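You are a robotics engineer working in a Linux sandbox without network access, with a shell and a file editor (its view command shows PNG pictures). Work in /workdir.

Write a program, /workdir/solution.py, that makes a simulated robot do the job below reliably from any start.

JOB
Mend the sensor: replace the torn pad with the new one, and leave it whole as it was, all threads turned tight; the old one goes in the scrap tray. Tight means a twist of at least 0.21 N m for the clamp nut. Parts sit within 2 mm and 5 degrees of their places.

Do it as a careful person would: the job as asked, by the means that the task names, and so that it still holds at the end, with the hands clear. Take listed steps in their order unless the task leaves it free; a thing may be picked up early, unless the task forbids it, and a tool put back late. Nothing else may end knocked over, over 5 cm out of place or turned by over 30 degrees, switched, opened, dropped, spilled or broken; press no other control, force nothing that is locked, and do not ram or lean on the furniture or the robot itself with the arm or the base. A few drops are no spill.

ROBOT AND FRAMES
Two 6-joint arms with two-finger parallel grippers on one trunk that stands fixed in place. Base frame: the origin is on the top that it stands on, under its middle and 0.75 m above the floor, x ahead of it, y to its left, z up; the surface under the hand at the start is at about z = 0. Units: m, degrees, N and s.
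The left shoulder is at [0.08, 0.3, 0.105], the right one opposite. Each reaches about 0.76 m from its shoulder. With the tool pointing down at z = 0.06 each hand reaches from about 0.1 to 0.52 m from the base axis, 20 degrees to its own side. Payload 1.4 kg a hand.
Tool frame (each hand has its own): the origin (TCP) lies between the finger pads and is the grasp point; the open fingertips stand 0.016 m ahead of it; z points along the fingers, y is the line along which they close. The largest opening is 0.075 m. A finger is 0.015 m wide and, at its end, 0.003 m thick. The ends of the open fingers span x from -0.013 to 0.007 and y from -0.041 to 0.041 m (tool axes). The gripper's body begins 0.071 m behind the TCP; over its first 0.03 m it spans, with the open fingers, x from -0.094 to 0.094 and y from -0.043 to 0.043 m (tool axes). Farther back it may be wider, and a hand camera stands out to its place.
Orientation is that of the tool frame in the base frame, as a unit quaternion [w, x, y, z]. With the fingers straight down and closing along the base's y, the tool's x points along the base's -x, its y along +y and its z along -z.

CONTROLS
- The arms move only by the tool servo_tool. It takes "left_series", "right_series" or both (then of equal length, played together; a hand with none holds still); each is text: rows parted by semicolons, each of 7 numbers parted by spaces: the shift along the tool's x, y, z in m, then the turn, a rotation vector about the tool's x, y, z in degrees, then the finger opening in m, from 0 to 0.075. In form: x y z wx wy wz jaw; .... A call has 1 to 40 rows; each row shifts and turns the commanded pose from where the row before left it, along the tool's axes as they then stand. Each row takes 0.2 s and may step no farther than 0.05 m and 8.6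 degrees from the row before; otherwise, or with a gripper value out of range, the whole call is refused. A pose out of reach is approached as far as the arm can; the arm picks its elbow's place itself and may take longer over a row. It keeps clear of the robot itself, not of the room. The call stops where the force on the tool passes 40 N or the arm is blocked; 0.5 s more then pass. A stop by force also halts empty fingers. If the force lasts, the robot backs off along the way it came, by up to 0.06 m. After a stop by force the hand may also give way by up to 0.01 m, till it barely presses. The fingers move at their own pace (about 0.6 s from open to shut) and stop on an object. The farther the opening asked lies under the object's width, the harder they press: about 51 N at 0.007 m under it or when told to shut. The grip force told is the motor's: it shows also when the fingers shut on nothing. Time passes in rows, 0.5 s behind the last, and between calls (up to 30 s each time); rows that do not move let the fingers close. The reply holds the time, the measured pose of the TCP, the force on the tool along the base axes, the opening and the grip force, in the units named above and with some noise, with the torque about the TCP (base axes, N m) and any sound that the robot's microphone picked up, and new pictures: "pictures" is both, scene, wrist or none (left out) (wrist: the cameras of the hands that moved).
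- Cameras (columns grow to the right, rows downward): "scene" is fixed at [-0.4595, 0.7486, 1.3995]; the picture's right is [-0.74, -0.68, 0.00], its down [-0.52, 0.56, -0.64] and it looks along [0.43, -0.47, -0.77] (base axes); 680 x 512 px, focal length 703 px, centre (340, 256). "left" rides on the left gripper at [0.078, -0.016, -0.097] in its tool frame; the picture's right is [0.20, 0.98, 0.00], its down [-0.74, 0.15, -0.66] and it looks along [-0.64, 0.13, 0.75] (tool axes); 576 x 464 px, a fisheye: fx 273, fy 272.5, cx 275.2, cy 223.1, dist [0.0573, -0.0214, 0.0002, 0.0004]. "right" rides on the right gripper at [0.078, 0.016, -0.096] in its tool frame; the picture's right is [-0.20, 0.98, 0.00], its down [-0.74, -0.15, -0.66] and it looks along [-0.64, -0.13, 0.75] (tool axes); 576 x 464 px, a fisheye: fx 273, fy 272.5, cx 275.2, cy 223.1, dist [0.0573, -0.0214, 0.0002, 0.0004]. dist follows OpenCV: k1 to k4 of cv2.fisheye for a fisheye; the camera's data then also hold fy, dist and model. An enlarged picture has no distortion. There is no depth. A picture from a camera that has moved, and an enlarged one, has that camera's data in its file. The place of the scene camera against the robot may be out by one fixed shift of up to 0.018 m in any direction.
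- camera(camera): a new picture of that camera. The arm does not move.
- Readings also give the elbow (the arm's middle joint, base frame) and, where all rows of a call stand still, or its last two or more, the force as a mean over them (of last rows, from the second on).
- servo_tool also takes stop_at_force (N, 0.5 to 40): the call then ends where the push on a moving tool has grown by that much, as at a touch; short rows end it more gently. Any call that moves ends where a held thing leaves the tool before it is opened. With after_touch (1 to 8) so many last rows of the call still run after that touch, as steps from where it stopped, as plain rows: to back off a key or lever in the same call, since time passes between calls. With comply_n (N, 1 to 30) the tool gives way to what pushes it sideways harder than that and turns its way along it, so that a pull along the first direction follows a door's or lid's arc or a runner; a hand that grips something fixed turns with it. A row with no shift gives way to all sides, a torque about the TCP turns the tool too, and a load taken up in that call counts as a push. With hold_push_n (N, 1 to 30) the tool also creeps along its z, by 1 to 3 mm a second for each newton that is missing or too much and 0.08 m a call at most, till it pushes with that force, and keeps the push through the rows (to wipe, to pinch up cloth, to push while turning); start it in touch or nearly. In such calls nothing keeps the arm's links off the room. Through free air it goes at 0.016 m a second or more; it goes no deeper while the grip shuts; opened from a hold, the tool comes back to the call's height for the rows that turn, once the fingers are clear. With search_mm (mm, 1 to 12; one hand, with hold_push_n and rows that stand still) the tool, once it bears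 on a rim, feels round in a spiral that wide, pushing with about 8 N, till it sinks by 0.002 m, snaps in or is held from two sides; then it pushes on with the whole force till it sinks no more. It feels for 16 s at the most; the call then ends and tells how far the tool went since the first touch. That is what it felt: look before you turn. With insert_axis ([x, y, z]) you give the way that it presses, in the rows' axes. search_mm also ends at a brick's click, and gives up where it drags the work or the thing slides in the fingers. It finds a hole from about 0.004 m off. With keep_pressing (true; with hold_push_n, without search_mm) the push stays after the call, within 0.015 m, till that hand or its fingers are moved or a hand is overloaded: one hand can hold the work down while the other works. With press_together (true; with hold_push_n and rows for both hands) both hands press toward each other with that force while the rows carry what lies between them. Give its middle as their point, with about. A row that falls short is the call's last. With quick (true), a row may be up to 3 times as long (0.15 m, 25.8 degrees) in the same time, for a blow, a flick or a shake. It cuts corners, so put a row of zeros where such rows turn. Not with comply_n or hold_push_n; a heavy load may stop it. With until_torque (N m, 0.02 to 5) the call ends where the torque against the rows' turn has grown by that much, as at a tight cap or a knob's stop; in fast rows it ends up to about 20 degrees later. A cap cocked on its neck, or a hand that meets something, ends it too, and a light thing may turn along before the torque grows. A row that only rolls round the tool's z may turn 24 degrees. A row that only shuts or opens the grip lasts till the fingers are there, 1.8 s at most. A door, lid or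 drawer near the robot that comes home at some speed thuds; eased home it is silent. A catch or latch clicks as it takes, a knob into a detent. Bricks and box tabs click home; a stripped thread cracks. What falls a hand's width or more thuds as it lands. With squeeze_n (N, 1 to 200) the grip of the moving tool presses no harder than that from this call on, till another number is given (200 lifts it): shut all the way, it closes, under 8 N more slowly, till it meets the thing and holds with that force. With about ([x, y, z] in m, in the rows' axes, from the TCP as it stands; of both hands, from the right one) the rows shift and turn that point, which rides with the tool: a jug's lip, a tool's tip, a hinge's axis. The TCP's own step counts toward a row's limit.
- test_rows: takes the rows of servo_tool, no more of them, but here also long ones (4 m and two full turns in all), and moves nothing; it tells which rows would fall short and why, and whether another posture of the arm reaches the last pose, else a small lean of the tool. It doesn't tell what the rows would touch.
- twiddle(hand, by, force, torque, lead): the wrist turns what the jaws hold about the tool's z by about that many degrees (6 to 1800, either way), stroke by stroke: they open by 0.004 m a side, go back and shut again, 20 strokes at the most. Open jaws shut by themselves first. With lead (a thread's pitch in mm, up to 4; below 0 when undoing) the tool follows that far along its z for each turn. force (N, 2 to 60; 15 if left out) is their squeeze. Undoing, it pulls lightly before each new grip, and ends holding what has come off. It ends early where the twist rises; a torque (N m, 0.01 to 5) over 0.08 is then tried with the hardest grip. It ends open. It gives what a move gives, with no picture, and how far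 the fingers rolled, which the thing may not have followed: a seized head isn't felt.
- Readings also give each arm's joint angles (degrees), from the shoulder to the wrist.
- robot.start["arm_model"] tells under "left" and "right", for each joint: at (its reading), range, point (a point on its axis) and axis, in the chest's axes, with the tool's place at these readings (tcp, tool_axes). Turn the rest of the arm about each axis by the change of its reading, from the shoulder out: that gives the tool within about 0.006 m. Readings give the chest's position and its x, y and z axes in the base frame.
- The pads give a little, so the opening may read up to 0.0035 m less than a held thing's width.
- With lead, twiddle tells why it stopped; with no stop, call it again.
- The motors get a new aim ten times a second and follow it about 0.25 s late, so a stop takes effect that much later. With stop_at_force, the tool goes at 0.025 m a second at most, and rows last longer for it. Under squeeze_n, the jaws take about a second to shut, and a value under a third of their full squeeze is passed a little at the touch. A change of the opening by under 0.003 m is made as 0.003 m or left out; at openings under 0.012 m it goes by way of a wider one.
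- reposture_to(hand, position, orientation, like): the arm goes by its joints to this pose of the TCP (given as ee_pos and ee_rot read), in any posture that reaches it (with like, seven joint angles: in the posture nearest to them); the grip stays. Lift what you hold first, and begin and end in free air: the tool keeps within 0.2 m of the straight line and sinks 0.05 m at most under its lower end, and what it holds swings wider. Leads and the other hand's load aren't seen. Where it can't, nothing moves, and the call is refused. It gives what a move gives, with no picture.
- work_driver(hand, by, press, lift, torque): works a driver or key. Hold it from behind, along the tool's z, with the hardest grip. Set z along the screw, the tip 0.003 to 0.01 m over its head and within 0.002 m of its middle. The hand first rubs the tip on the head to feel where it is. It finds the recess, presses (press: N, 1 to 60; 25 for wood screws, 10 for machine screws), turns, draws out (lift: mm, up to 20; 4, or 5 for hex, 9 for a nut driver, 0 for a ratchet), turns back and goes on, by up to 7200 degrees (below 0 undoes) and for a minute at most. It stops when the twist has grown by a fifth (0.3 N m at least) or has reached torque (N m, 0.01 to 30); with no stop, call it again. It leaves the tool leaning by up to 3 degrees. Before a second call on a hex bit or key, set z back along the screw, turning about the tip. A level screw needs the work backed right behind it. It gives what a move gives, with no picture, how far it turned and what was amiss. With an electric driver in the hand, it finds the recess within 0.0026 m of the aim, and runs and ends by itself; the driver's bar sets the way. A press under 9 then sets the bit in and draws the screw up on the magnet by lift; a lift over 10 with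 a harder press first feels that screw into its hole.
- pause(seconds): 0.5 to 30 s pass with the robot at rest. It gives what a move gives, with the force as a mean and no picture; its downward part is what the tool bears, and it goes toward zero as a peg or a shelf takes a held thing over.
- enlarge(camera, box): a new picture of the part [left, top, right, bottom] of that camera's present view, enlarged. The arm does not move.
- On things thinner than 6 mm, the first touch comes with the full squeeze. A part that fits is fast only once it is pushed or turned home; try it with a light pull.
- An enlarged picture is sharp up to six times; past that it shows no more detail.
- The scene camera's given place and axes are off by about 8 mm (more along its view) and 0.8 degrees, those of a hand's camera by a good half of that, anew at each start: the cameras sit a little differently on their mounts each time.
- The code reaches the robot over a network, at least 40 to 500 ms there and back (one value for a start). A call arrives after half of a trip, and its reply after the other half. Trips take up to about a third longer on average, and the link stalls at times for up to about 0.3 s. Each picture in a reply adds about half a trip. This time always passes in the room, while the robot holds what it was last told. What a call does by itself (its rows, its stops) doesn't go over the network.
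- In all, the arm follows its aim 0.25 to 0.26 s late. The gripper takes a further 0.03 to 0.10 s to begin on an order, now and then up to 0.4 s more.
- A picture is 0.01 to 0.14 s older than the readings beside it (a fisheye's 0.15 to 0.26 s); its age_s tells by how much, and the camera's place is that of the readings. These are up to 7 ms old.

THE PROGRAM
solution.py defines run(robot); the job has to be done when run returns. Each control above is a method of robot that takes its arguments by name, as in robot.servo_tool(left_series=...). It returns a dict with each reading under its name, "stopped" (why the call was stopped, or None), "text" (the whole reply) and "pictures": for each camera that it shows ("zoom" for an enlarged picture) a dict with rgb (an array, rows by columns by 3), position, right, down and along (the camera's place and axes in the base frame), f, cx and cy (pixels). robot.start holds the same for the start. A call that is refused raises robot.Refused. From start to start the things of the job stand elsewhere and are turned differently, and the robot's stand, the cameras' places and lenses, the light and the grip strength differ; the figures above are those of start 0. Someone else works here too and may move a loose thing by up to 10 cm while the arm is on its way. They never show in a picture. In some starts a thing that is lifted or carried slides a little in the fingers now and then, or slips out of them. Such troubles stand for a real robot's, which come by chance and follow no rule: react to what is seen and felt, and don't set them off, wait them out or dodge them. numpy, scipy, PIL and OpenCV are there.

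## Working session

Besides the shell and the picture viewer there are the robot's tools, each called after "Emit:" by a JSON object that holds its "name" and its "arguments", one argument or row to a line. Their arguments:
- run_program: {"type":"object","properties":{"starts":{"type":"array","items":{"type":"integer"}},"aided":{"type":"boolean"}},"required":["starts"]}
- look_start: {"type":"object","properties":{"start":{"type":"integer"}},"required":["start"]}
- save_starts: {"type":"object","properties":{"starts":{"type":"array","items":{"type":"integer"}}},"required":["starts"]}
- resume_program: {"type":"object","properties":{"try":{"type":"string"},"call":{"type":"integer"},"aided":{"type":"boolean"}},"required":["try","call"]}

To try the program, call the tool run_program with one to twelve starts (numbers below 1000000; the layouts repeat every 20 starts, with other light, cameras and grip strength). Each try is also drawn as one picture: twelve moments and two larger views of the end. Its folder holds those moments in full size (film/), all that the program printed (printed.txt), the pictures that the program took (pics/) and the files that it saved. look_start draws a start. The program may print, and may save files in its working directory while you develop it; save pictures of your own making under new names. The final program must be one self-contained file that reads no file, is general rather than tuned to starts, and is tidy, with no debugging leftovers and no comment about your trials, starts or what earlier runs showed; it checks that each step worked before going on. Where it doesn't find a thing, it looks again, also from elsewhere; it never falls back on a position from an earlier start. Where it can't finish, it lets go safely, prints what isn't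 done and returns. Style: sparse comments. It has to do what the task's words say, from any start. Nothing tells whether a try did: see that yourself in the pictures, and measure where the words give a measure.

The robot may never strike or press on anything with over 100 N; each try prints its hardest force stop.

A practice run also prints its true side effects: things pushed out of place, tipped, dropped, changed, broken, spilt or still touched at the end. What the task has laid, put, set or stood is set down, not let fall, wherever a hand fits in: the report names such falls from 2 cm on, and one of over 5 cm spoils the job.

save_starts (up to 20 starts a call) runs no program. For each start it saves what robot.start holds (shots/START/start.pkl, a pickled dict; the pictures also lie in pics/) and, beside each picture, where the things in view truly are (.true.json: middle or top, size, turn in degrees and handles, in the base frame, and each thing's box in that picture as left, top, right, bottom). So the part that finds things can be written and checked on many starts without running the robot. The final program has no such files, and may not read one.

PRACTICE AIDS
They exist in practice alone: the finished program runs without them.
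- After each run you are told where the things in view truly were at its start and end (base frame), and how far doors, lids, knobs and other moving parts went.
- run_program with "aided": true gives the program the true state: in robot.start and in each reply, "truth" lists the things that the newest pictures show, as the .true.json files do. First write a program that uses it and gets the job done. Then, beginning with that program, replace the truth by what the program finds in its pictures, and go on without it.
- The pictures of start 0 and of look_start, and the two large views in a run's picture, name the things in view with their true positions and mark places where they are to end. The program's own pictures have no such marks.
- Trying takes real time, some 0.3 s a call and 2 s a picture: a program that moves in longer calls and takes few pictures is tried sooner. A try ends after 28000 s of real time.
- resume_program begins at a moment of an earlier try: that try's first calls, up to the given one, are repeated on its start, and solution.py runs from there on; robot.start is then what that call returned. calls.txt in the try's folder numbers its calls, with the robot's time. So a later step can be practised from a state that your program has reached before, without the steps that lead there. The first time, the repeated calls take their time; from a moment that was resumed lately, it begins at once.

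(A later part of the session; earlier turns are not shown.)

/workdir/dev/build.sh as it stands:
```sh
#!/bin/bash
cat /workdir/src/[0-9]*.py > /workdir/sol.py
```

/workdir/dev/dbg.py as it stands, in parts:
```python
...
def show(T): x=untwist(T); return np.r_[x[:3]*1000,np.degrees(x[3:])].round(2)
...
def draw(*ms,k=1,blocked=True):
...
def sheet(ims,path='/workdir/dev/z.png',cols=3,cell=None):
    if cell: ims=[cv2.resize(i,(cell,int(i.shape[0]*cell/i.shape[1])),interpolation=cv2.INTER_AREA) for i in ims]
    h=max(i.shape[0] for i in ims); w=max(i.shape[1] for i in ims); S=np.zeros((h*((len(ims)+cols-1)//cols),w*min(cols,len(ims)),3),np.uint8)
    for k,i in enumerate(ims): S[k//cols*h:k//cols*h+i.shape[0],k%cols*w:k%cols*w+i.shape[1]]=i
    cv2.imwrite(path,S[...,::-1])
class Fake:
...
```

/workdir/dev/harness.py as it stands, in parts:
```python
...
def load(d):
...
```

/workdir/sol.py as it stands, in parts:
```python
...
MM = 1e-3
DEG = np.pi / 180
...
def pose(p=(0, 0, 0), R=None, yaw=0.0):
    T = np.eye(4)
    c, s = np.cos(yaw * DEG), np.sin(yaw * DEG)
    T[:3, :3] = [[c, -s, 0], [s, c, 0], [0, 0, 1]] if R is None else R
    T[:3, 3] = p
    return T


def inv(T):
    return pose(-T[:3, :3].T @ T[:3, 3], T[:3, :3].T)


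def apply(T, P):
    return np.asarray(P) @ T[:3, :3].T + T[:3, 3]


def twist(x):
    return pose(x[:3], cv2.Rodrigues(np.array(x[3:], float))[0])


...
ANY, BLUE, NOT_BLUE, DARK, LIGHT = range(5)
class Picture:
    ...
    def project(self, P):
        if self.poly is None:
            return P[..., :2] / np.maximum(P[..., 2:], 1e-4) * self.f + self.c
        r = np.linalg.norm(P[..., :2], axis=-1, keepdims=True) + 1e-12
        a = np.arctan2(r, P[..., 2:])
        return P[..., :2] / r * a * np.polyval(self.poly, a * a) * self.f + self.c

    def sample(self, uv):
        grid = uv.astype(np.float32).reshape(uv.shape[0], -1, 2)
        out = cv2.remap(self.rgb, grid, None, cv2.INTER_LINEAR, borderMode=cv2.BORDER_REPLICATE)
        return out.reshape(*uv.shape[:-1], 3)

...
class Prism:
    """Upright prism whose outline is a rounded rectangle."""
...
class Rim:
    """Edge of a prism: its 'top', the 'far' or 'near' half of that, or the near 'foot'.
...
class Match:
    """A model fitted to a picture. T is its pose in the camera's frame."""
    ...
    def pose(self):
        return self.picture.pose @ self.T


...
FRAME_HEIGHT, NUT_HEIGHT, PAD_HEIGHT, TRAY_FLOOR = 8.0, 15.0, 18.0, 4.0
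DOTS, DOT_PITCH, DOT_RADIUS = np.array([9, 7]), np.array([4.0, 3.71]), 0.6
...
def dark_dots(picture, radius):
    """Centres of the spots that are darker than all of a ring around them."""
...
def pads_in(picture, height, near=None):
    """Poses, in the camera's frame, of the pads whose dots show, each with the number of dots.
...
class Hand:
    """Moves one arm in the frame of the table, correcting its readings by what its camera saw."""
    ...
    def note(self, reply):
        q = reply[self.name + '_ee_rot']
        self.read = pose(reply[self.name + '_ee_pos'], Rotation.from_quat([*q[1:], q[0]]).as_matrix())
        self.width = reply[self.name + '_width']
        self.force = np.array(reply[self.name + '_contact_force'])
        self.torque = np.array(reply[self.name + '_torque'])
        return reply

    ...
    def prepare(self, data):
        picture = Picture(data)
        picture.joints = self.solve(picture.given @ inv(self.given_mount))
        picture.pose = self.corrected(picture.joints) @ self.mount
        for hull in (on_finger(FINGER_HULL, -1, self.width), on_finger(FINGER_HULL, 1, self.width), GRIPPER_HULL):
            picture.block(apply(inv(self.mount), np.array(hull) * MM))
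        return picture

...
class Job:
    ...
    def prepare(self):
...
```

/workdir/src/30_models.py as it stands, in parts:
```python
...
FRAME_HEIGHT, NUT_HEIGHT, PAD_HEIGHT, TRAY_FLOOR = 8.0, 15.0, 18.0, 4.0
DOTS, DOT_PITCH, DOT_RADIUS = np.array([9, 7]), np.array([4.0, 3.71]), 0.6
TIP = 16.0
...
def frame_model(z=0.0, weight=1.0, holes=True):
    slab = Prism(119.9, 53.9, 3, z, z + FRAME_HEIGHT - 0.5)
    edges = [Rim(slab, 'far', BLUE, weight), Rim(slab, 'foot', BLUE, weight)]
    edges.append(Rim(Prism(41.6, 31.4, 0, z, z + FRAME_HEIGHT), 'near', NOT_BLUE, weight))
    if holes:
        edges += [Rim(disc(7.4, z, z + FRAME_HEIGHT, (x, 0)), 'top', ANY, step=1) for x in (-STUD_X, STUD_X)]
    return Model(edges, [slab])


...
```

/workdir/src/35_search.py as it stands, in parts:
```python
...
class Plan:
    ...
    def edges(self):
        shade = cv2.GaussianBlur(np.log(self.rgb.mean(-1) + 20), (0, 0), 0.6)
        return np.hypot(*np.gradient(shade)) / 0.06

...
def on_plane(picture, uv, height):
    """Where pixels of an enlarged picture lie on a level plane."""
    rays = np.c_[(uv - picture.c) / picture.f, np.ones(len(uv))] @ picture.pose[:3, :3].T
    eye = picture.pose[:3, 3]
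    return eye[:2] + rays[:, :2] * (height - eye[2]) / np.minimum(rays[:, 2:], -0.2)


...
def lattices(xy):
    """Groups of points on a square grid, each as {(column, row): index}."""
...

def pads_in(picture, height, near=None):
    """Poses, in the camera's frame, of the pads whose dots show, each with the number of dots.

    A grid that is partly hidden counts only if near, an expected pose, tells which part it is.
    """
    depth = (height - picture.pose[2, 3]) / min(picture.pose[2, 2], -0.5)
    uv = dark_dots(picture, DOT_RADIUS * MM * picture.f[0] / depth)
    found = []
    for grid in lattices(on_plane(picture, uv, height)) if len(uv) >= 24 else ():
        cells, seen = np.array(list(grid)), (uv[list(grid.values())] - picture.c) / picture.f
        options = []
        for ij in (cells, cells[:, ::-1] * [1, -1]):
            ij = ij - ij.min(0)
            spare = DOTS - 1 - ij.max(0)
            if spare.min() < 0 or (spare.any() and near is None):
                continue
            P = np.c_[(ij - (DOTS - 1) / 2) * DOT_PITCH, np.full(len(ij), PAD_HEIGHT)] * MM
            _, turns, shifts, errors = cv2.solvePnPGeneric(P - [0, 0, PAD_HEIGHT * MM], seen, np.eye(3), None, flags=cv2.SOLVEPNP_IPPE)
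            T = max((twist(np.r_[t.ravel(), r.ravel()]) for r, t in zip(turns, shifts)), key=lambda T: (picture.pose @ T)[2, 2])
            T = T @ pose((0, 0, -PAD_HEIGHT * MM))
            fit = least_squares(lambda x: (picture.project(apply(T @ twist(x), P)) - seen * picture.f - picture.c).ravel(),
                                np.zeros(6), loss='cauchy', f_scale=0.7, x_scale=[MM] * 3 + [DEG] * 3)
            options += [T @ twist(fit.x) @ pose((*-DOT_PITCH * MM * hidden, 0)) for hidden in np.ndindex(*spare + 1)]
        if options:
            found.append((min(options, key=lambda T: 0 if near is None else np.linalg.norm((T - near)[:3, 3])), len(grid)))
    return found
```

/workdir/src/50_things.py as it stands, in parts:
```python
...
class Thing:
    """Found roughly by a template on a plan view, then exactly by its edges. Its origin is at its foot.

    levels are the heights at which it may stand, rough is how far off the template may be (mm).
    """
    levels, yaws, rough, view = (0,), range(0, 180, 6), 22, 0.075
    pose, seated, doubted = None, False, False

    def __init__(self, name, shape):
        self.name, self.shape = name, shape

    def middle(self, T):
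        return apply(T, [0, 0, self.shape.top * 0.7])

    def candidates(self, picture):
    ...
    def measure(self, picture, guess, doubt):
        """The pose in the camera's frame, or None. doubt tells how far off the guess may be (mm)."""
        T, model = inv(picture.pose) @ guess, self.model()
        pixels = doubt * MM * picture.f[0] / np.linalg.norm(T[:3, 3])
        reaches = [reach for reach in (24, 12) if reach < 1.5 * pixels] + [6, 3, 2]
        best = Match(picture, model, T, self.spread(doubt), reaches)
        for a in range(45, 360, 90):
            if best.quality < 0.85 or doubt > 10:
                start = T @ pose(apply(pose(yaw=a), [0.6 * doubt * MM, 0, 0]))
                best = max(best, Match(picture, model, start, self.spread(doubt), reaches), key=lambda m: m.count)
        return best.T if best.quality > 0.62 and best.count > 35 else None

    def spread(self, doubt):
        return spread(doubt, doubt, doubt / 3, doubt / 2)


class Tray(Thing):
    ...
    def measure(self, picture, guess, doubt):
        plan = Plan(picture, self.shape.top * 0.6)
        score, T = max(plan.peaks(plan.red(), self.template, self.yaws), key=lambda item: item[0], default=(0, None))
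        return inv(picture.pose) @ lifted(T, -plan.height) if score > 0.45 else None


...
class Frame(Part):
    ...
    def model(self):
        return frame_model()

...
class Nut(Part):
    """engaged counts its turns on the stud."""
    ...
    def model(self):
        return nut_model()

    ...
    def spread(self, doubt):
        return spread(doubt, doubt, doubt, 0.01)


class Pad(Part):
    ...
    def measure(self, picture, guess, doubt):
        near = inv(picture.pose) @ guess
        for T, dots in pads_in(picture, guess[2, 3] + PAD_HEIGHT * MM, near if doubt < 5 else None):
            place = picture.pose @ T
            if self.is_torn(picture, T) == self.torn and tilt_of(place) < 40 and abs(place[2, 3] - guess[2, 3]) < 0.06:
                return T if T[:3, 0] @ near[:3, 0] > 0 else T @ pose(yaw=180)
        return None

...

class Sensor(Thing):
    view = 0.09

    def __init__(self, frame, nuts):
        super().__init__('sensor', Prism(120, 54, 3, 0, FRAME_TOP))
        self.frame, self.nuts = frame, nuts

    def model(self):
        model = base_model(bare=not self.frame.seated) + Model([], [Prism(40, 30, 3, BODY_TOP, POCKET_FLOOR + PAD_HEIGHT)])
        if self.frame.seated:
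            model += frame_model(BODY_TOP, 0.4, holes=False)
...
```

View /workdir/dev/z.png

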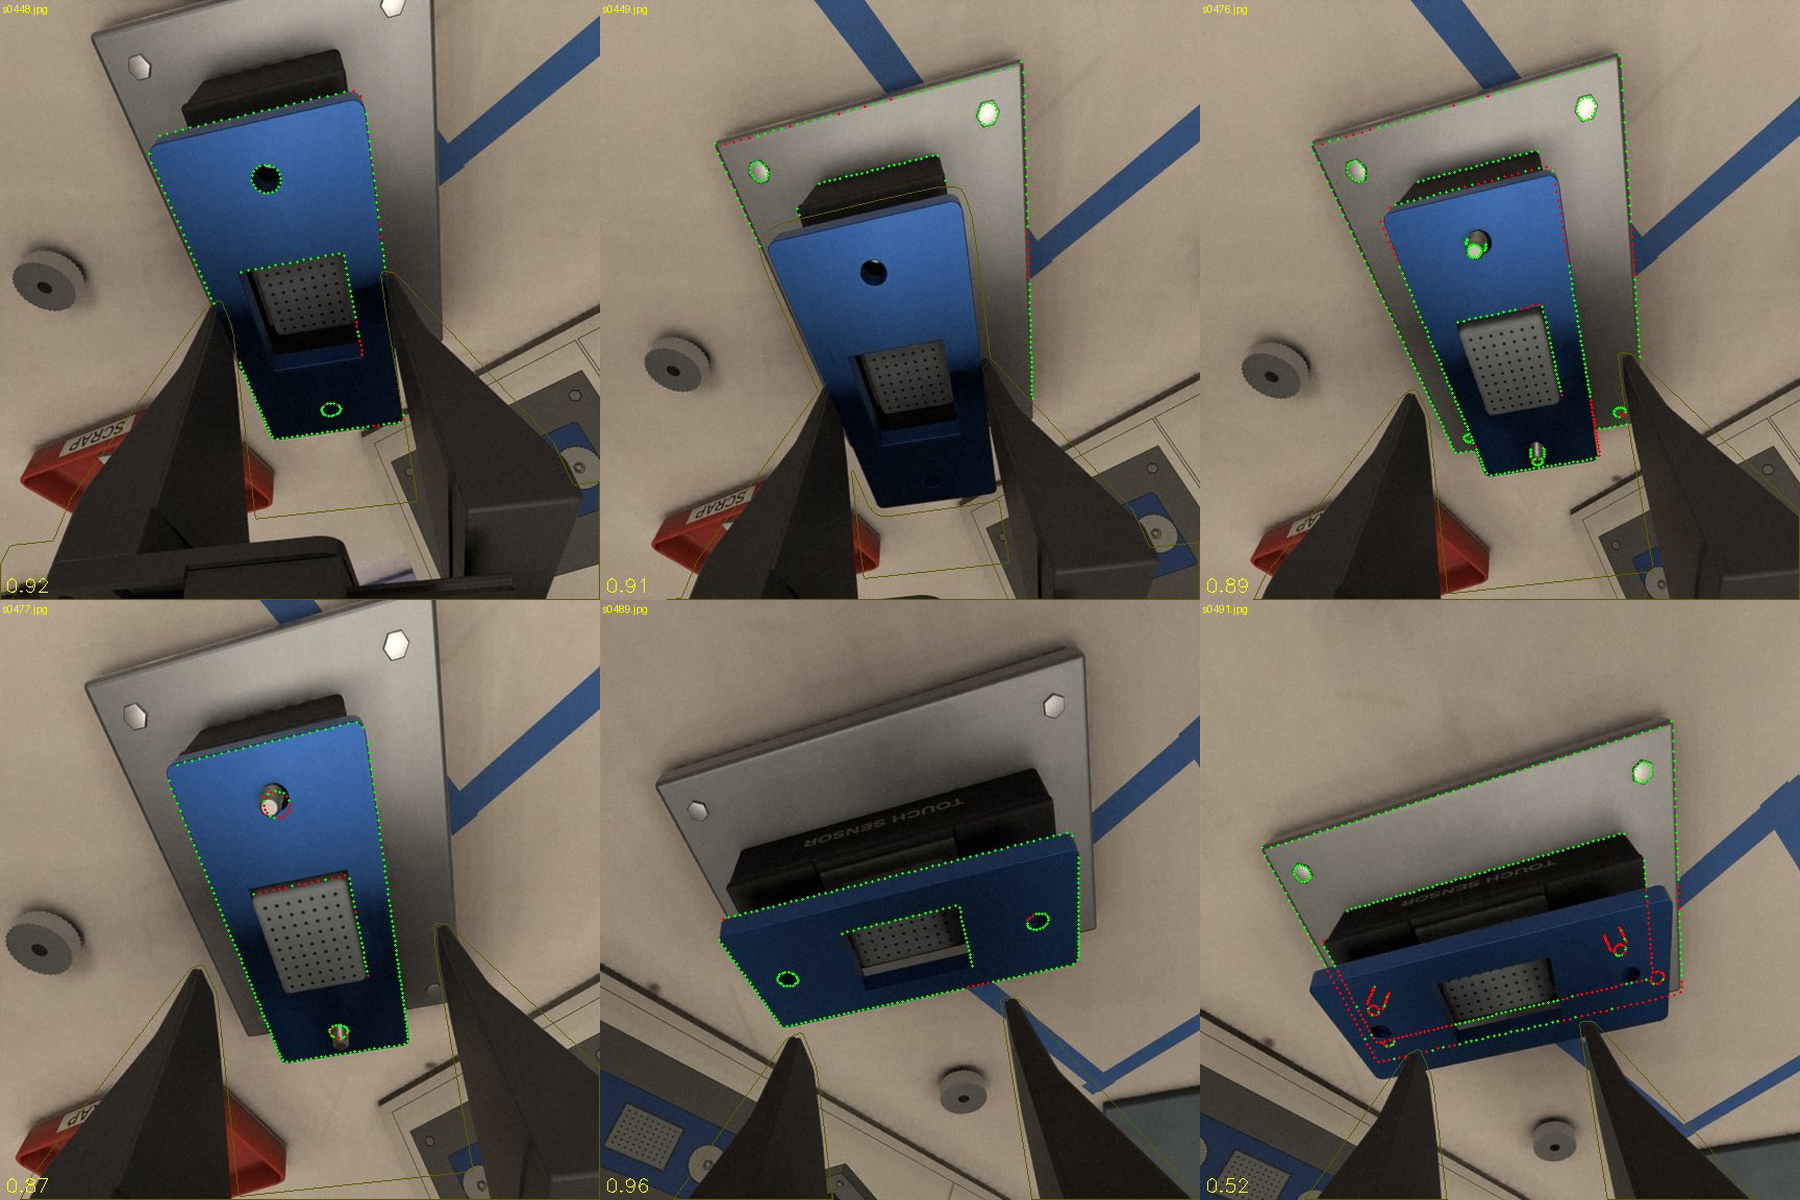

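```bash
cd /workdir; cat > dev/t_feel.py <<'E'
import sys; sys.path[:0]=['/workdir/dev','/workdir']
import harness
from dbg import *
d=sys.argv[1]; L=harness.load('/workdir/runs/'+d)
for a in sys.argv[2:]:
    a,b=map(int,a.split('-')); prev=None; print('--',a,b)
    for n in range(a,b+1):
        k,kw,r=L[n]
        if k!='servo_tool': continue
        h='left' if 'left_series' in kw else 'right'
        rows=np.array([[float(v) for v in x.split()] for x in kw[h+'_series'].split(';')])
        p=np.array(r[h+'_ee_pos'])*1000
        print(n,len(rows),'cmd',(rows[:,:3].sum(0)*1000).round(1),'moved',(p-prev).round(1) if prev is not None else '','F',np.array(r[h+'_contact_force']),'mean',r.get(h+'_mean force'))
        prev=p
E
python3 dev/t_feel.py 013_start10 449-472; python3 dev/t_feel.py 013_start1 110-121 233-242 248-257
```

```text
-- 449 472
450 2 cmd [ 0.8 -0.5  1.7] moved  F [3.4 3.9 3. ] mean None
451 2 cmd [ 1.   0.4 -0.6] moved [-0.3  0.4 -0.1] F [-0.6 -0.3 -0.2] mean None
452 2 cmd [ 0.6  0.2 -0.7] moved [0.1 0.  0.2] F [-2.3 -3.  -2.9] mean None
453 2 cmd [ 0.6  0.2 -0.5] moved [-1.2  0.9  0.2] F [5.  4.2 1.1] mean None
454 2 cmd [-0.7  0.  -0.4] moved [ 0.4 -0.1 -0.1] F [3.7 4.7 0.6] mean None
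455 2 cmd [-0.3 -0.1 -0.5] moved [ 0.6  0.  -0.1] F [ 0.6  2.1 -2.7] mean None
456 2 cmd [-0.1 -0.   1.5] moved [ 0.2 -0.2 -0.1] F [ 2.8  3.  -1.3] mean None
457 2 cmd [-0.1 -0.   1.5] moved [-0.5  0.4 -0.6] F [3.6 3.8 0.2] mean None
458 2 cmd [-0.1 -0.   1.5] moved [ 0.   0.1 -1.5] F [2.8 2.8 0. ] mean None
459 2 cmd [-0.1 -0.   1.5] moved [ 0.1 -0.3 -0.9] F [2.2 3.5 1. ] mean None
460 2 cmd [-0.1 -0.   1.5] moved [-0.6  0.7 -1.8] F [2.3 1.4 0.1] mean None
461 2 cmd [-0.1 -0.   1.5] moved [ 0.1 -0.1 -1.3] F [2.4 1.9 1. ] mean None
462 2 cmd [-0.1 -0.   1.5] moved [ 0.3 -0.3 -1.1] F [ 1.6  1.  -0.1] mean None
463 2 cmd [-0.1 -0.   1.5] moved [ 0.1  0.1 -1.1] F [0.8 1.5 0.6] mean None
464 2 cmd [-0.1 -0.   1.5] moved [ 0.1 -0.4 -0.5] F [ 0.8  1.8 -0.1] mean None
465 2 cmd [-0.1 -0.   1.5] moved [ 0.5  0.5 -1.1] F [-1.2 -0.6  0.1] mean None
466 2 cmd [-0.1 -0.   1.5] moved [ 0.1 -0.1 -2. ] F [-0.8 -0.2  0.8] mean None
467 2 cmd [-0.1 -0.   1.5] moved [-0.2  0.1 -1. ] F [ 0.1 -0.1  0.3] mean None
468 2 cmd [-1.2  0.4 -0.7] moved [ 0.2  0.2 -1.3] F [-4.3 -4.3 -2.1] mean None
469 16 cmd [ 0. -0. -0.] moved [-0.6  0.3 -1.3] F [-2.7 -3.9 -2.6] mean None
470 2 cmd [-0.1 -0.   1.5] moved [-0.1  0.  -1. ] F [2.1 2.6 0.3] mean None
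471 2 cmd [-0.1 -0.   1.5] moved [ 0.2 -0.1 -0.4] F [2.2 1.9 2.3] mean None
472 2 cmd [-0.1 -0.   1.5] moved [ 0.  -0.3 -0.3] F [3.5 3.6 5.3] mean None
-- 110 121
111 8 cmd [-1.9 -1.2 29.4] moved  F [-0.7 -0.5  2.1] mean [-0.13, -0.2, 1.48]
112 2 cmd [-0.  0.  2.] moved [ 0.6  0.1 -2.4] F [-1.5 -1.4  1. ] mean None
113 2 cmd [-0.  0.  2.] moved [-0.2 -0.4 -2.1] F [ 0.4 -0.4  1.9] mean None
114 2 cmd [-0.  0.  2.] moved [ 0.7  0.1 -2.4] F [-0.1 -0.4  1.1] mean None
115 2 cmd [-0.  0.  2.] moved [ 0.  -0.2 -2.1] F [ 1.1 -0.4  1.7] mean None
116 2 cmd [-0.  0.  2.] moved [ 0.3  0.  -1.6] F [-0.6  0.4  0. ] mean None
117 2 cmd [-0.  0.  2.] moved [-0.6  0.2 -2.7] F [ 1.3 -0.8  0.1] mean None
118 2 cmd [-0.  0.  2.] moved [-0.4  0.2 -1.4] F [ 1.5 -1.8  0.8] mean None
119 2 cmd [-0.  0.  2.] moved [ 0.6 -0.1 -1.9] F [-0.2 -1.2  0.9] mean None
120 2 cmd [-0.  0.  2.] moved [ 0.2 -0.6 -0.9] F [-0.4 -0.6  1.6] mean None
121 2 cmd [-0.  0.  2.] moved [-0.1  0.5 -0.5] F [ 2.7 -1.   9.4] mean None
-- 233 242
233 1 cmd [0. 0. 0.] moved  F [ 3.5 -4.7  7.7] mean [1.46, -1.41, 4.88]
234 3 cmd [ 0.1 -0.  -3. ] moved [-0.1  0.1  0.5] F [-1.3  2.  -2.9] mean None
235 3 cmd [ 0.1 -0.  -3. ] moved [ 0.  -1.3  3.4] F [-3.1  4.  -2.9] mean None
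236 3 cmd [ 0.1 -0.  -3. ] moved [0.  0.2 1.9] F [-0.5  2.7 -2.9] mean None
237 3 cmd [ 0.1 -0.  -3. ] moved [-0.1  0.1  3.4] F [-0.7  1.9 -3. ] mean None
238 3 cmd [ 0.1 -0.  -3. ] moved [0.2 0.  2.8] F [ 0.   1.1 -3.2] mean None
239 3 cmd [ 0.1 -0.  -3. ] moved [-0.2  0.5  2.3] F [ 1.4 -0.1 -3.6] mean None
240 3 cmd [ 0.1 -0.  -3. ] moved [0.  0.2 2.3] F [ 0.   0.5 -3.9] mean None
241 3 cmd [ 0.1 -0.  -3. ] moved [ 0.4 -0.5  3.2] F [-0.9  0.8 -4. ] mean None
242 3 cmd [ 0.1 -0.  -3. ] moved [-0.2  0.2  2.9] F [ 0.6  0.7 -3.7] mean None
-- 248 257
249 8 cmd [-1.1 -0.7 28.2] moved  F [0.4 0.4 1. ] mean [-0.29, 0.56, 0.34]
250 2 cmd [-0.1 -0.   2. ] moved [ 0.2 -0.1 -2.2] F [-0.3  1.   0.7] mean None
251 2 cmd [-0.1 -0.   2. ] moved [ 0.5  0.3 -1.9] F [-0.2 -0.2  1.3] mean None
252 2 cmd [-0.1 -0.   2. ] moved [ 0.2 -0.3 -1.5] F [-0.4  0.7  1.4] mean None
253 2 cmd [-0.1 -0.   2. ] moved [-0.3  0.  -2.2] F [-0.1  1.   0.9] mean None
254 2 cmd [-0.1 -0.   2. ] moved [ 0.5  0.9 -1.9] F [0.9 0.3 0.5] mean None
255 2 cmd [-0.1 -0.   2. ] moved [-0.6 -0.2 -1.5] F [0.4 0.1 0.9] mean None
256 2 cmd [-0.1 -0.   2. ] moved [-0.3 -0.2 -1.4] F [ 1.4 -0.2  2.3] mean None
257 2 cmd [-0.1 -0.   2. ] moved [-0.4 -0.2 -1.2] F [ 1.  -0.2  9.9] mean None
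```

```bash
cd /workdir; cat > dev/t_fl.py <<'E'
import sys,time; sys.path[:0]=['/workdir/dev','/workdir']
from dbg import *; import harness, sol
sol.DOT_PITCH[:]=4.0,3.688
ims=[]
for d,items in (('013_start1',((308,'left'),(319,'left'),(347,'left'),(284,'right'),(299,'right'))),('013_start10',((316,'left'),(328,'left'),(400,'right')))):
  L=harness.load('/workdir/runs/'+d)
  for n,h in items:
    H=Hand(Fake(L[0][2]),h); H.note(L[n-1][2] if 'left_width' in L[n-1][2] else L[n-2][2]); pic=H.prepare(L[n][2]['pictures']['zoom']); pic.blocked[:]=0
    z=[t for t in L[n][2]['truth'] if t['name']==('torn pad' if n in(284,299) else 'pad')][0]
    hgt=z['centre'][2]+.009
    depth=(hgt-pic.pose[2,3])/min(pic.pose[2,2],-.5); uv=dark_dots(pic,DOT_RADIUS*MM*pic.f[0]/depth)
    T,c=pads_in(pic,hgt,np.eye(4))[0]
    ij=np.array(list(np.ndindex(9,7))); P=np.c_[(ij-(DOTS-1)/2)*DOT_PITCH,np.full(63,PAD_HEIGHT)]*MM
    dd,i=cKDTree(uv).query(pic.project(apply(T,P))); ok=dd<5
    f=lambda x:(pic.project(apply(T@twist(x[:6]),P[ok]*[1,1+x[6],1]))-uv[i[ok]]).ravel()
    r=least_squares(f,np.zeros(7),loss='cauchy',f_scale=.7,x_scale=[MM]*3+[DEG]*3+[.01]); T=T@twist(r.x[:6])
    if inv(T)[0,3]<0: T=T@pose(yaw=180)
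    print(d,n,'ratio %.4f'%r.x[6],'eye',inv(T)[:3,3]*1000)
    # profiles across the flange's edges on the plane z=4
    for nm,line in (('near',lambda s,t:(s,t*10)),('y+',lambda s,t:(19+t*3,s-5)),('y-',lambda s,t:(19+t*3,5-s))):
        s=np.arange(20,32,.05); Pp=np.array([[(*line(a,t),4.0) for t in np.linspace(-1,1,15)] for a in s])*MM
        g=np.log(pic.sample(pic.project(apply(T,Pp))).mean((1,2))+10); sl=gaussian_filter1d(g,2,order=1)*20
        pk=[k for k in range(1,len(s)-1) if abs(sl[k])>.12 and abs(sl[k])>=abs(sl[k-1]) and abs(sl[k])>abs(sl[k+1])]
        print('    ',nm,' '.join('%.2f(%+.1f)'%(s[k]-(nm!='near')*5,sl[k]) for k in pk))
    u=pic.project(apply(T,np.array([[.025,0,.002]])))[0].astype(int); im=pic.rgb.astype(np.uint8)[max(u[1]-90,0):u[1]+150,max(u[0]-220,0):u[0]+220]; ims.append(cv2.resize(im,None,fx=2,fy=2,interpolation=cv2.INTER_CUBIC))
sheet(ims,cols=2)
E
python3 dev/t_fl.py
```

```text
013_start1 308 ratio -0.0006 eye [ 82.6   12.88 150.41]
     near 20.15(+0.2) 24.15(+0.4) 25.15(-0.9) 26.25(-1.0) 26.60(+0.6)
     y+ 15.10(+0.1) 20.00(-1.8)
     y- 19.70(-0.8) 20.20(+0.1) 21.35(-0.3) 22.20(+0.2)
013_start1 319 ratio -0.0265 eye [ 83.32  13.72 130.88]
     near 20.15(+0.3) 21.25(+0.1) 24.35(+0.6) 24.70(-0.5) 25.35(-0.8) 26.80(-4.3) 27.20(+0.2) 29.40(-0.6) 29.75(+0.1)
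     y+ 16.20(+0.1) 18.80(+0.3) 19.55(-3.4) 20.10(+1.4) 22.15(+0.1)
     y- 19.35(+0.2)
013_start1 347 ratio 0.0004 eye [ 84.84  14.36 152.47]
     near 20.20(+0.2) 24.15(+0.6) 24.55(-0.7) 25.20(-1.7) 26.30(-0.9) 26.75(+0.4)
     y+ 19.30(+0.2) 20.10(-4.5) 20.50(+1.3) 22.10(+0.2) 22.80(-0.6) 23.20(+0.9) 24.00(+0.4)
     y- 15.40(+0.2) 19.95(-5.2) 20.40(+1.4) 22.80(-0.7) 23.25(+3.4)
013_start1 284 ratio -0.0283 eye [ 76.9  -14.98 111.47]
     near 20.20(+0.3) 24.20(+0.6) 24.60(-0.4) 25.30(-0.8) 26.70(-2.6)
     y+ 19.25(-2.1)
     y- 18.75(+0.1) 19.45(-3.4)
013_start1 299 ratio -0.0009 eye [ 74.27 -14.64 136.28]
     near 20.15(+0.2) 24.05(+0.4) 24.50(-0.7) 25.15(-1.5) 26.20(-0.8) 26.60(+0.5) 27.15(+0.2)
     y+ 15.40(+0.2) 16.05(+0.2) 19.80(-2.1) 21.40(+0.2)
     y- 15.15(+0.1) 20.00(-1.9) 20.40(+0.2) 20.75(+0.2)
013_start10 316 ratio -0.0007 eye [ 86.23  12.53 136.39]
     near 20.15(+0.3) 24.15(+0.3) 25.20(-1.1) 26.45(-0.7) 26.90(+0.6)
     y+ 19.95(-1.8)
     y- 19.85(-1.1) 24.70(+0.6) 25.65(+0.1)
013_start10 328 ratio -0.0273 eye [ 84.87  13.25 115.66]
     near 20.20(+0.2) 20.80(+0.2) 24.20(+0.5) 25.20(-0.7) 26.85(-3.4) 27.55(-1.2) 28.30(+0.1) 28.75(-0.2) 29.25(-0.1) 29.85(+0.7) 31.20(+0.2) 31.70(+0.2)
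     y+ 19.50(-4.0) 20.40(-0.3) 20.85(-0.4) 21.30(+0.3) 21.55(-0.2) 22.00(+1.0) 24.10(-0.3) 24.55(+2.6)
     y- 19.30(-0.6)
013_start10 400 ratio -0.0235 eye [ 40.48 -19.44 152.02]
     near 20.35(+0.3) 24.00(+0.2) 24.35(-0.5) 25.30(-2.3) 26.15(-1.6) 26.55(+1.6)
     y+ 17.35(+0.2) 18.75(-0.4) 19.35(-2.7) 20.05(-0.8) 20.45(+3.9)
     y- 19.65(-4.4) 20.30(-0.8) 20.75(+1.3) 21.95(+0.2) 22.25(+0.1) 22.90(-0.7) 23.60(+3.4)
```

View /workdir/dev/z.png

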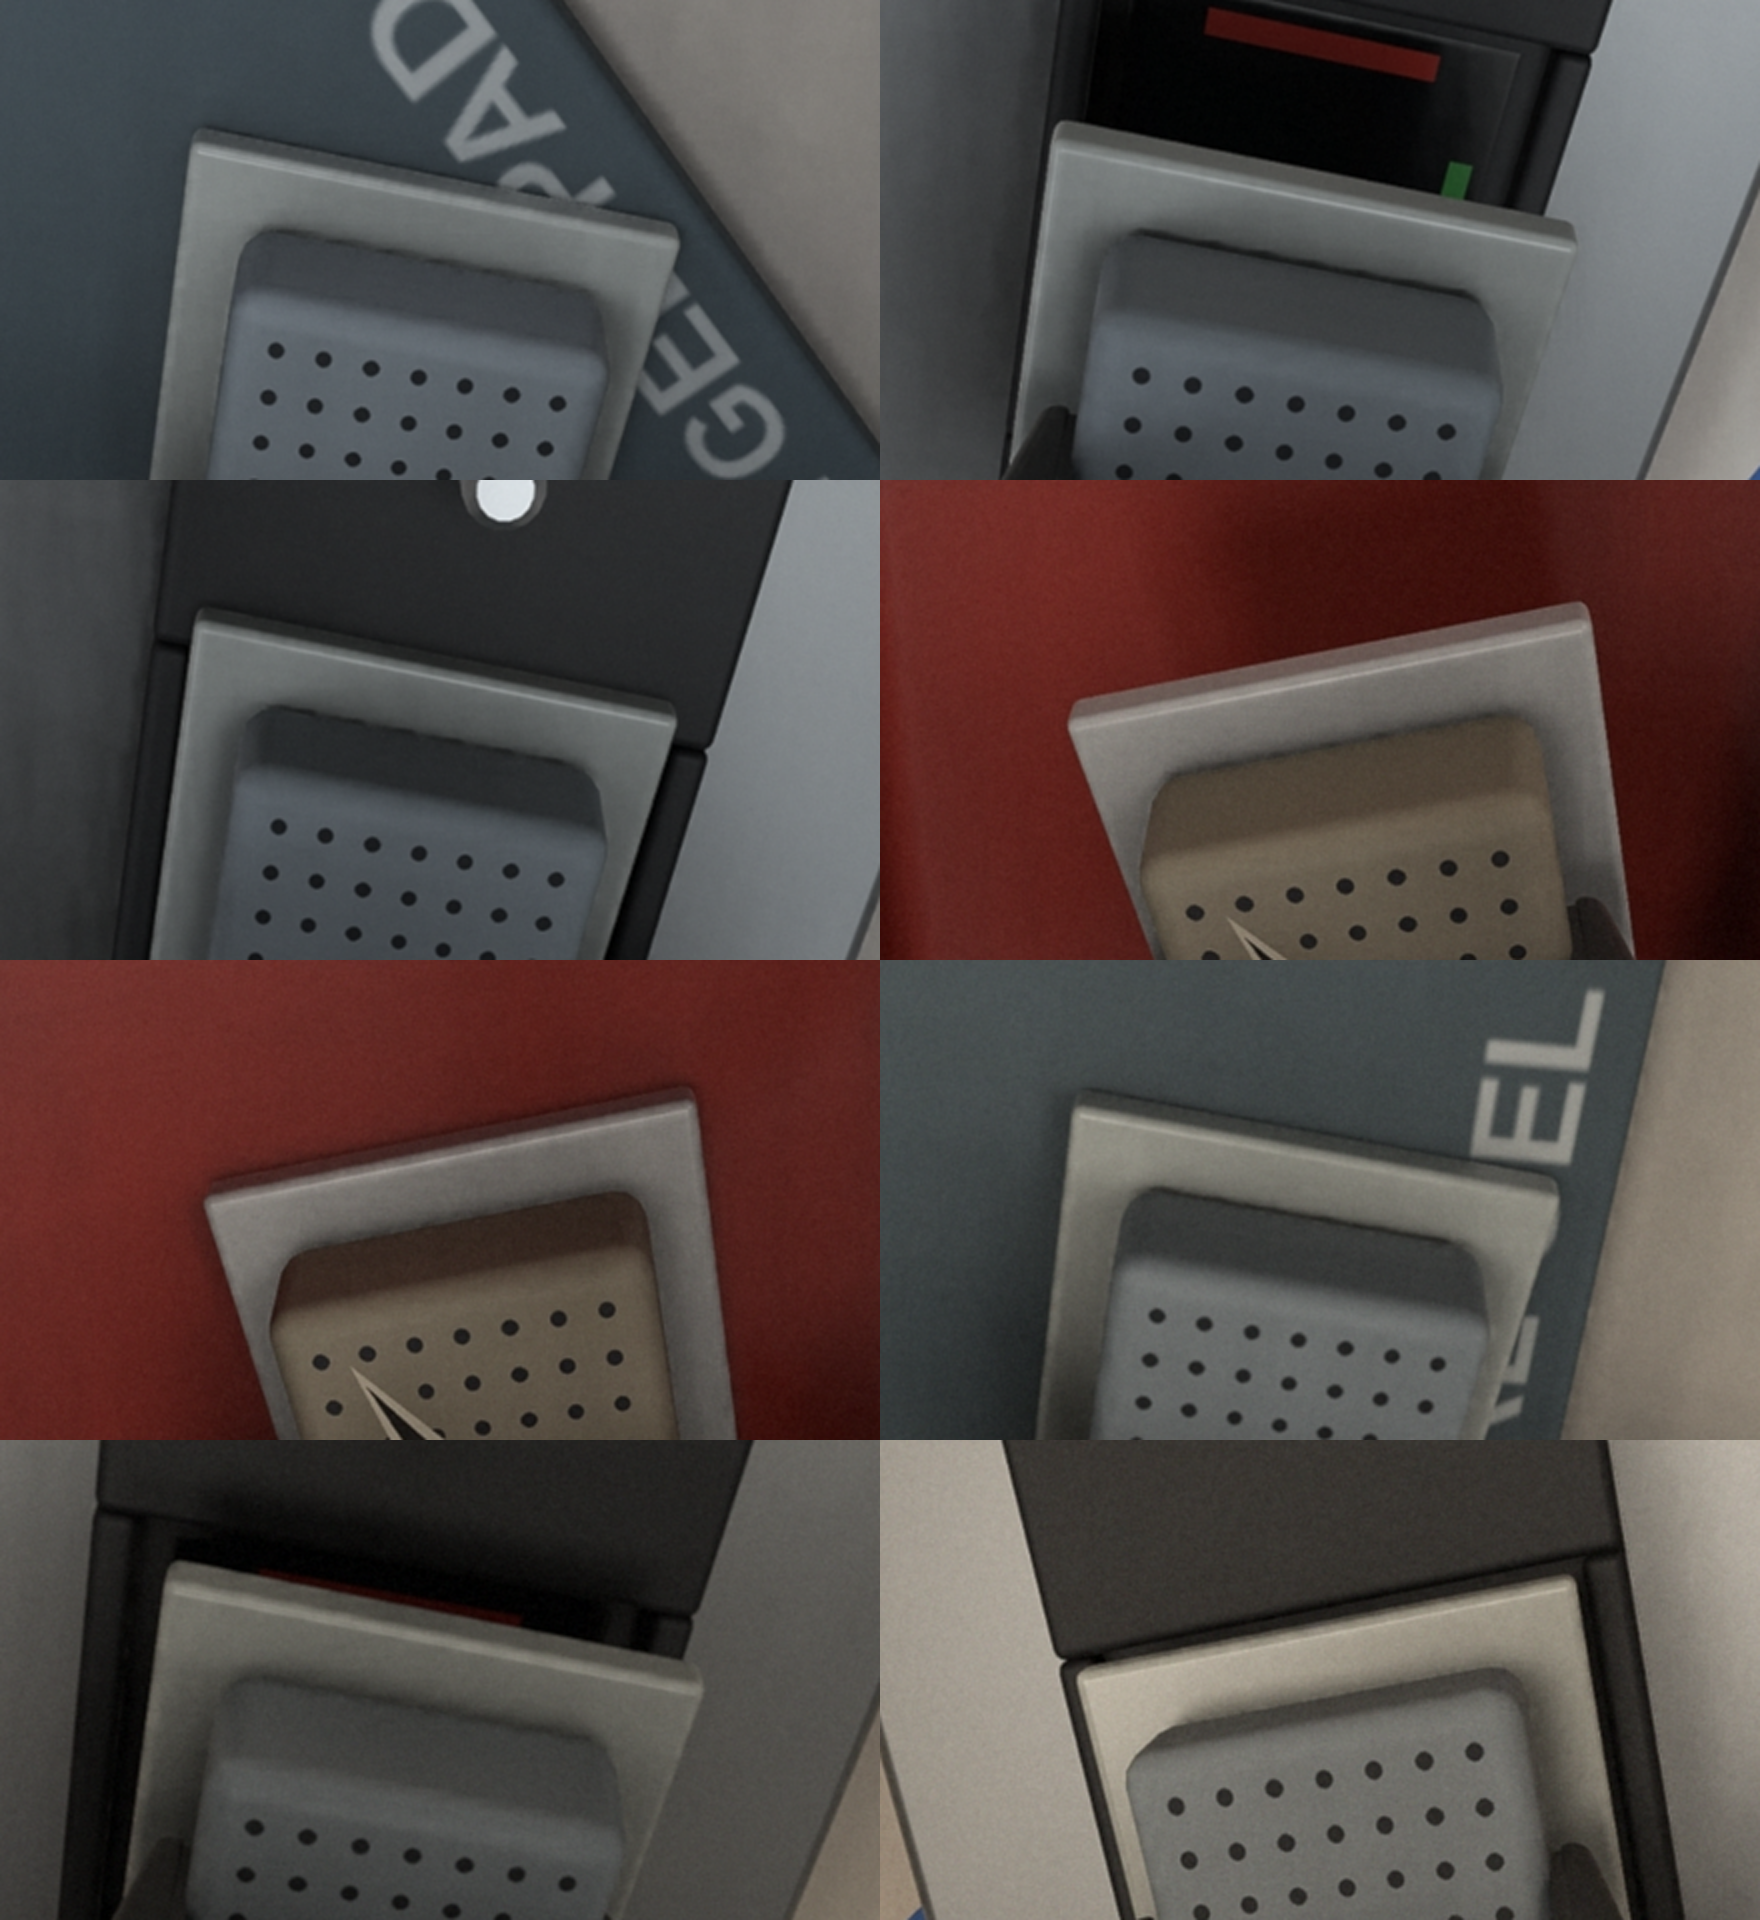

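```bash
cd /workdir; tail -1 runs/013_start1/out.txt runs/013_start10/out.txt 2>/dev/null || for d in runs/013*; do tail -n1 $d/out.txt; done
cat > dev/ed.py <<'E'
class F:
    def __init__(s,p): s.p='/workdir/src/'+p; s.s=open(s.p).read()
    def rep(s,a,b):
        assert s.s.count(a)==1,(s.s.count(a),a)
        s.s=s.s.replace(a,b)
    def cut(s,a,b,new):
        i=s.s.index(a); j=s.s.index(b,i+1); s.s=s.s[:i]+new+s.s[j:]
    def __enter__(s): return s
    def __exit__(s,e,*a):
        if e is None: open(s.p,'w').write(s.s)
E
PYTHONPATH=dev python3 - <<'E'
from ed import F
with F('30_models.py') as f:
    f.rep("np.array([4.0, 3.71])","np.array([4.0, 3.688])")
    f.rep("""    edges = [Rim(slab, 'far', BLUE, weight), Rim(slab, 'foot', BLUE, weight)]
""","""    edges = [Rim(slab, 'far', BLUE, weight), Rim(slab, 'foot', BLUE, weight)]
    edges.append(Rim(Prism(119.4, 53.4, 3, z, z + FRAME_HEIGHT - 0.2), 'near', BLUE, weight / 2))
""")
with F('35_search.py') as f:
    f.cut("def pads_in(","    return found\n",'''def fit_dots(picture, ij, uv):
    """The pose of a pad from the pixels of its dots. A grip may have squeezed it along either side."""
    P = np.c_[(ij - (DOTS - 1) / 2) * DOT_PITCH, np.zeros(len(ij))] * MM
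    _, turns, shifts, _ = cv2.solvePnPGeneric(P, (uv - picture.c) / picture.f, np.eye(3), None, flags=cv2.SOLVEPNP_IPPE)
    T = max((twist(np.r_[t.ravel(), r.ravel()]) for r, t in zip(turns, shifts)), key=lambda T: (picture.pose @ T)[2, 2])

    def misfit(x):
        scale = np.minimum([1 - x[6], 1 + x[6], 1], 1)
        return np.r_[(picture.project(apply(T @ twist(x[:6]), P * scale)) - uv).ravel(), 10 * x[6]]
    x = least_squares(misfit, np.zeros(7), loss='cauchy', f_scale=0.5, x_scale=[MM] * 3 + [DEG] * 3 + [0.01]).x
    return T @ twist(x[:6]) @ pose((0, 0, -PAD_HEIGHT * MM))


def pads_in(picture, height, near=None):
    """Poses, in the camera's frame, of the pads whose dots show.

    A grid that is partly hidden counts only if near, an expected pose, tells which part it is.
    """
    depth = (height - picture.pose[2, 3]) / min(picture.pose[2, 2], -0.5)
    uv = dark_dots(picture, DOT_RADIUS * MM * picture.f[0] / depth)
    found = []
    for grid in lattices(on_plane(picture, uv, height)) if len(uv) >= 24 else ():
        cells, options = np.array(list(grid)), []
        for ij in (cells, cells[:, ::-1] * [1, -1]):
            spare = DOTS - 1 - np.ptp(ij, axis=0)
            if spare.min() >= 0 and (near is not None or not spare.any()):
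                T = fit_dots(picture, ij - ij.min(0), uv[list(grid.values())])
                options += [T @ pose((*-DOT_PITCH * MM * hidden, 0)) for hidden in np.ndindex(*spare + 1)]
        if options:
            found.append(min(options, key=lambda T: 0 if near is None else np.linalg.norm((T - near)[:3, 3])))
''')
with F('50_things.py') as f:
    f.rep("for T, dots in pads_in(","for T in pads_in(")
    f.rep("""    levels, yaws, rough, view = (0,), range(0, 180, 6), 22, 0.075
""","""    levels, yaws, rough, view, enough = (0,), range(0, 180, 6), 22, 0.075, (0.62, 35)
""")
    f.rep("best.quality > 0.62 and best.count > 35","best.quality > self.enough[0] and best.count > self.enough[1]")
    f.rep("""class Sensor(Thing):
    view = 0.09
""","""class Sensor(Thing):
    view, enough = 0.09, (0.47, 80)
""")
E
dev/build.sh; cat > dev/t_re.py <<'E'
"""re-measure logged zoom pictures: t_re.py RUN n..."""
import sys,time; sys.path[:0]=['/workdir/dev','/workdir']
from dbg import *; import harness, sol, re
def load(d):
    L=harness.load('/workdir/runs/'+d); out=open('/workdir/runs/'+d+'/out.txt').read(); rows={}
    for m in re.finditer(r'^ *(\d+) .*?see (\w) (.*?) (\d+) .*?(?:\[([-\d.]+) ([-\d.]+) ([-\d.]+) y([-\d.]+) t[\d.]+\]|NONE)',out,re.M): rows[int(m[1])]=(m[2],m[3],m.groups()[4:])
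    return L,rows
def picture(L,n,h):
    H=Hand(Fake(L[0][2]),{'l':'left','r':'right'}[h]); k=n
    while 'left_width' not in L[k][2]: k-=1
    H.note(L[k][2]); return H,H.prepare(list(L[n][2]['pictures'].values())[0])
def tr(L,n,name):
    return [pose([*t['centre'][:2],t['centre'][2]-t['size'][2]/2],yaw=t['yaw']) for t in L[n][2]['truth'] if t['name']==name]
if __name__=='__main__':
  ims=[]
  for d,ns in(('013_start1',(227,230,248,261)),('013_start10',(432,442,448,477,479))):
    L,rows=load(d)
    for n in ns:
        H,pic=picture(L,n,rows[n][0]); G=inv(pic.pose)@tr(L,n,'clamp frame')[0]
        fr=Frame(); nuts=[Nut(-1),Nut(1)]
        for u in nuts: u.seated=False
        S=Sensor(fr,nuts); T=fr.measure(pic,pic.pose@G,20); m=Match(pic,fr.model(),T,spread(4,4,2,2),(6,3,2)); ims.append(draw(m))
        if n in(227,230,477,479):
            Ts=S.measure(pic,pic.pose@T@pose((0,0,-.0475)),6); print(n,'rel',show(inv(Ts@fr.seat)@m.T),m.quality)
        else: print(n,m.quality)
  sheet(ims,cols=3,cell=620)
E
python3 dev/t_re.py
```

```text
real 934 s
real 1031 s
227 rel [-0.15  0.04  0.18  0.03  0.24 -0.04] 0.9143468950749465
230 rel [-0.2   0.04  0.21 -0.01  0.3   0.03] 0.9357601713062098
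248 1.0
261 0.9850107066381156
432 0.9744094488188977
442 0.9537815126050421
448 0.957983193277311
477 rel [-0.22  0.05  0.38  0.15 -0.32 -1.05] 0.9488188976377953
479 rel [-0.27 -0.01  0.46  0.22 -0.35 -0.97] 0.9409448818897638
```

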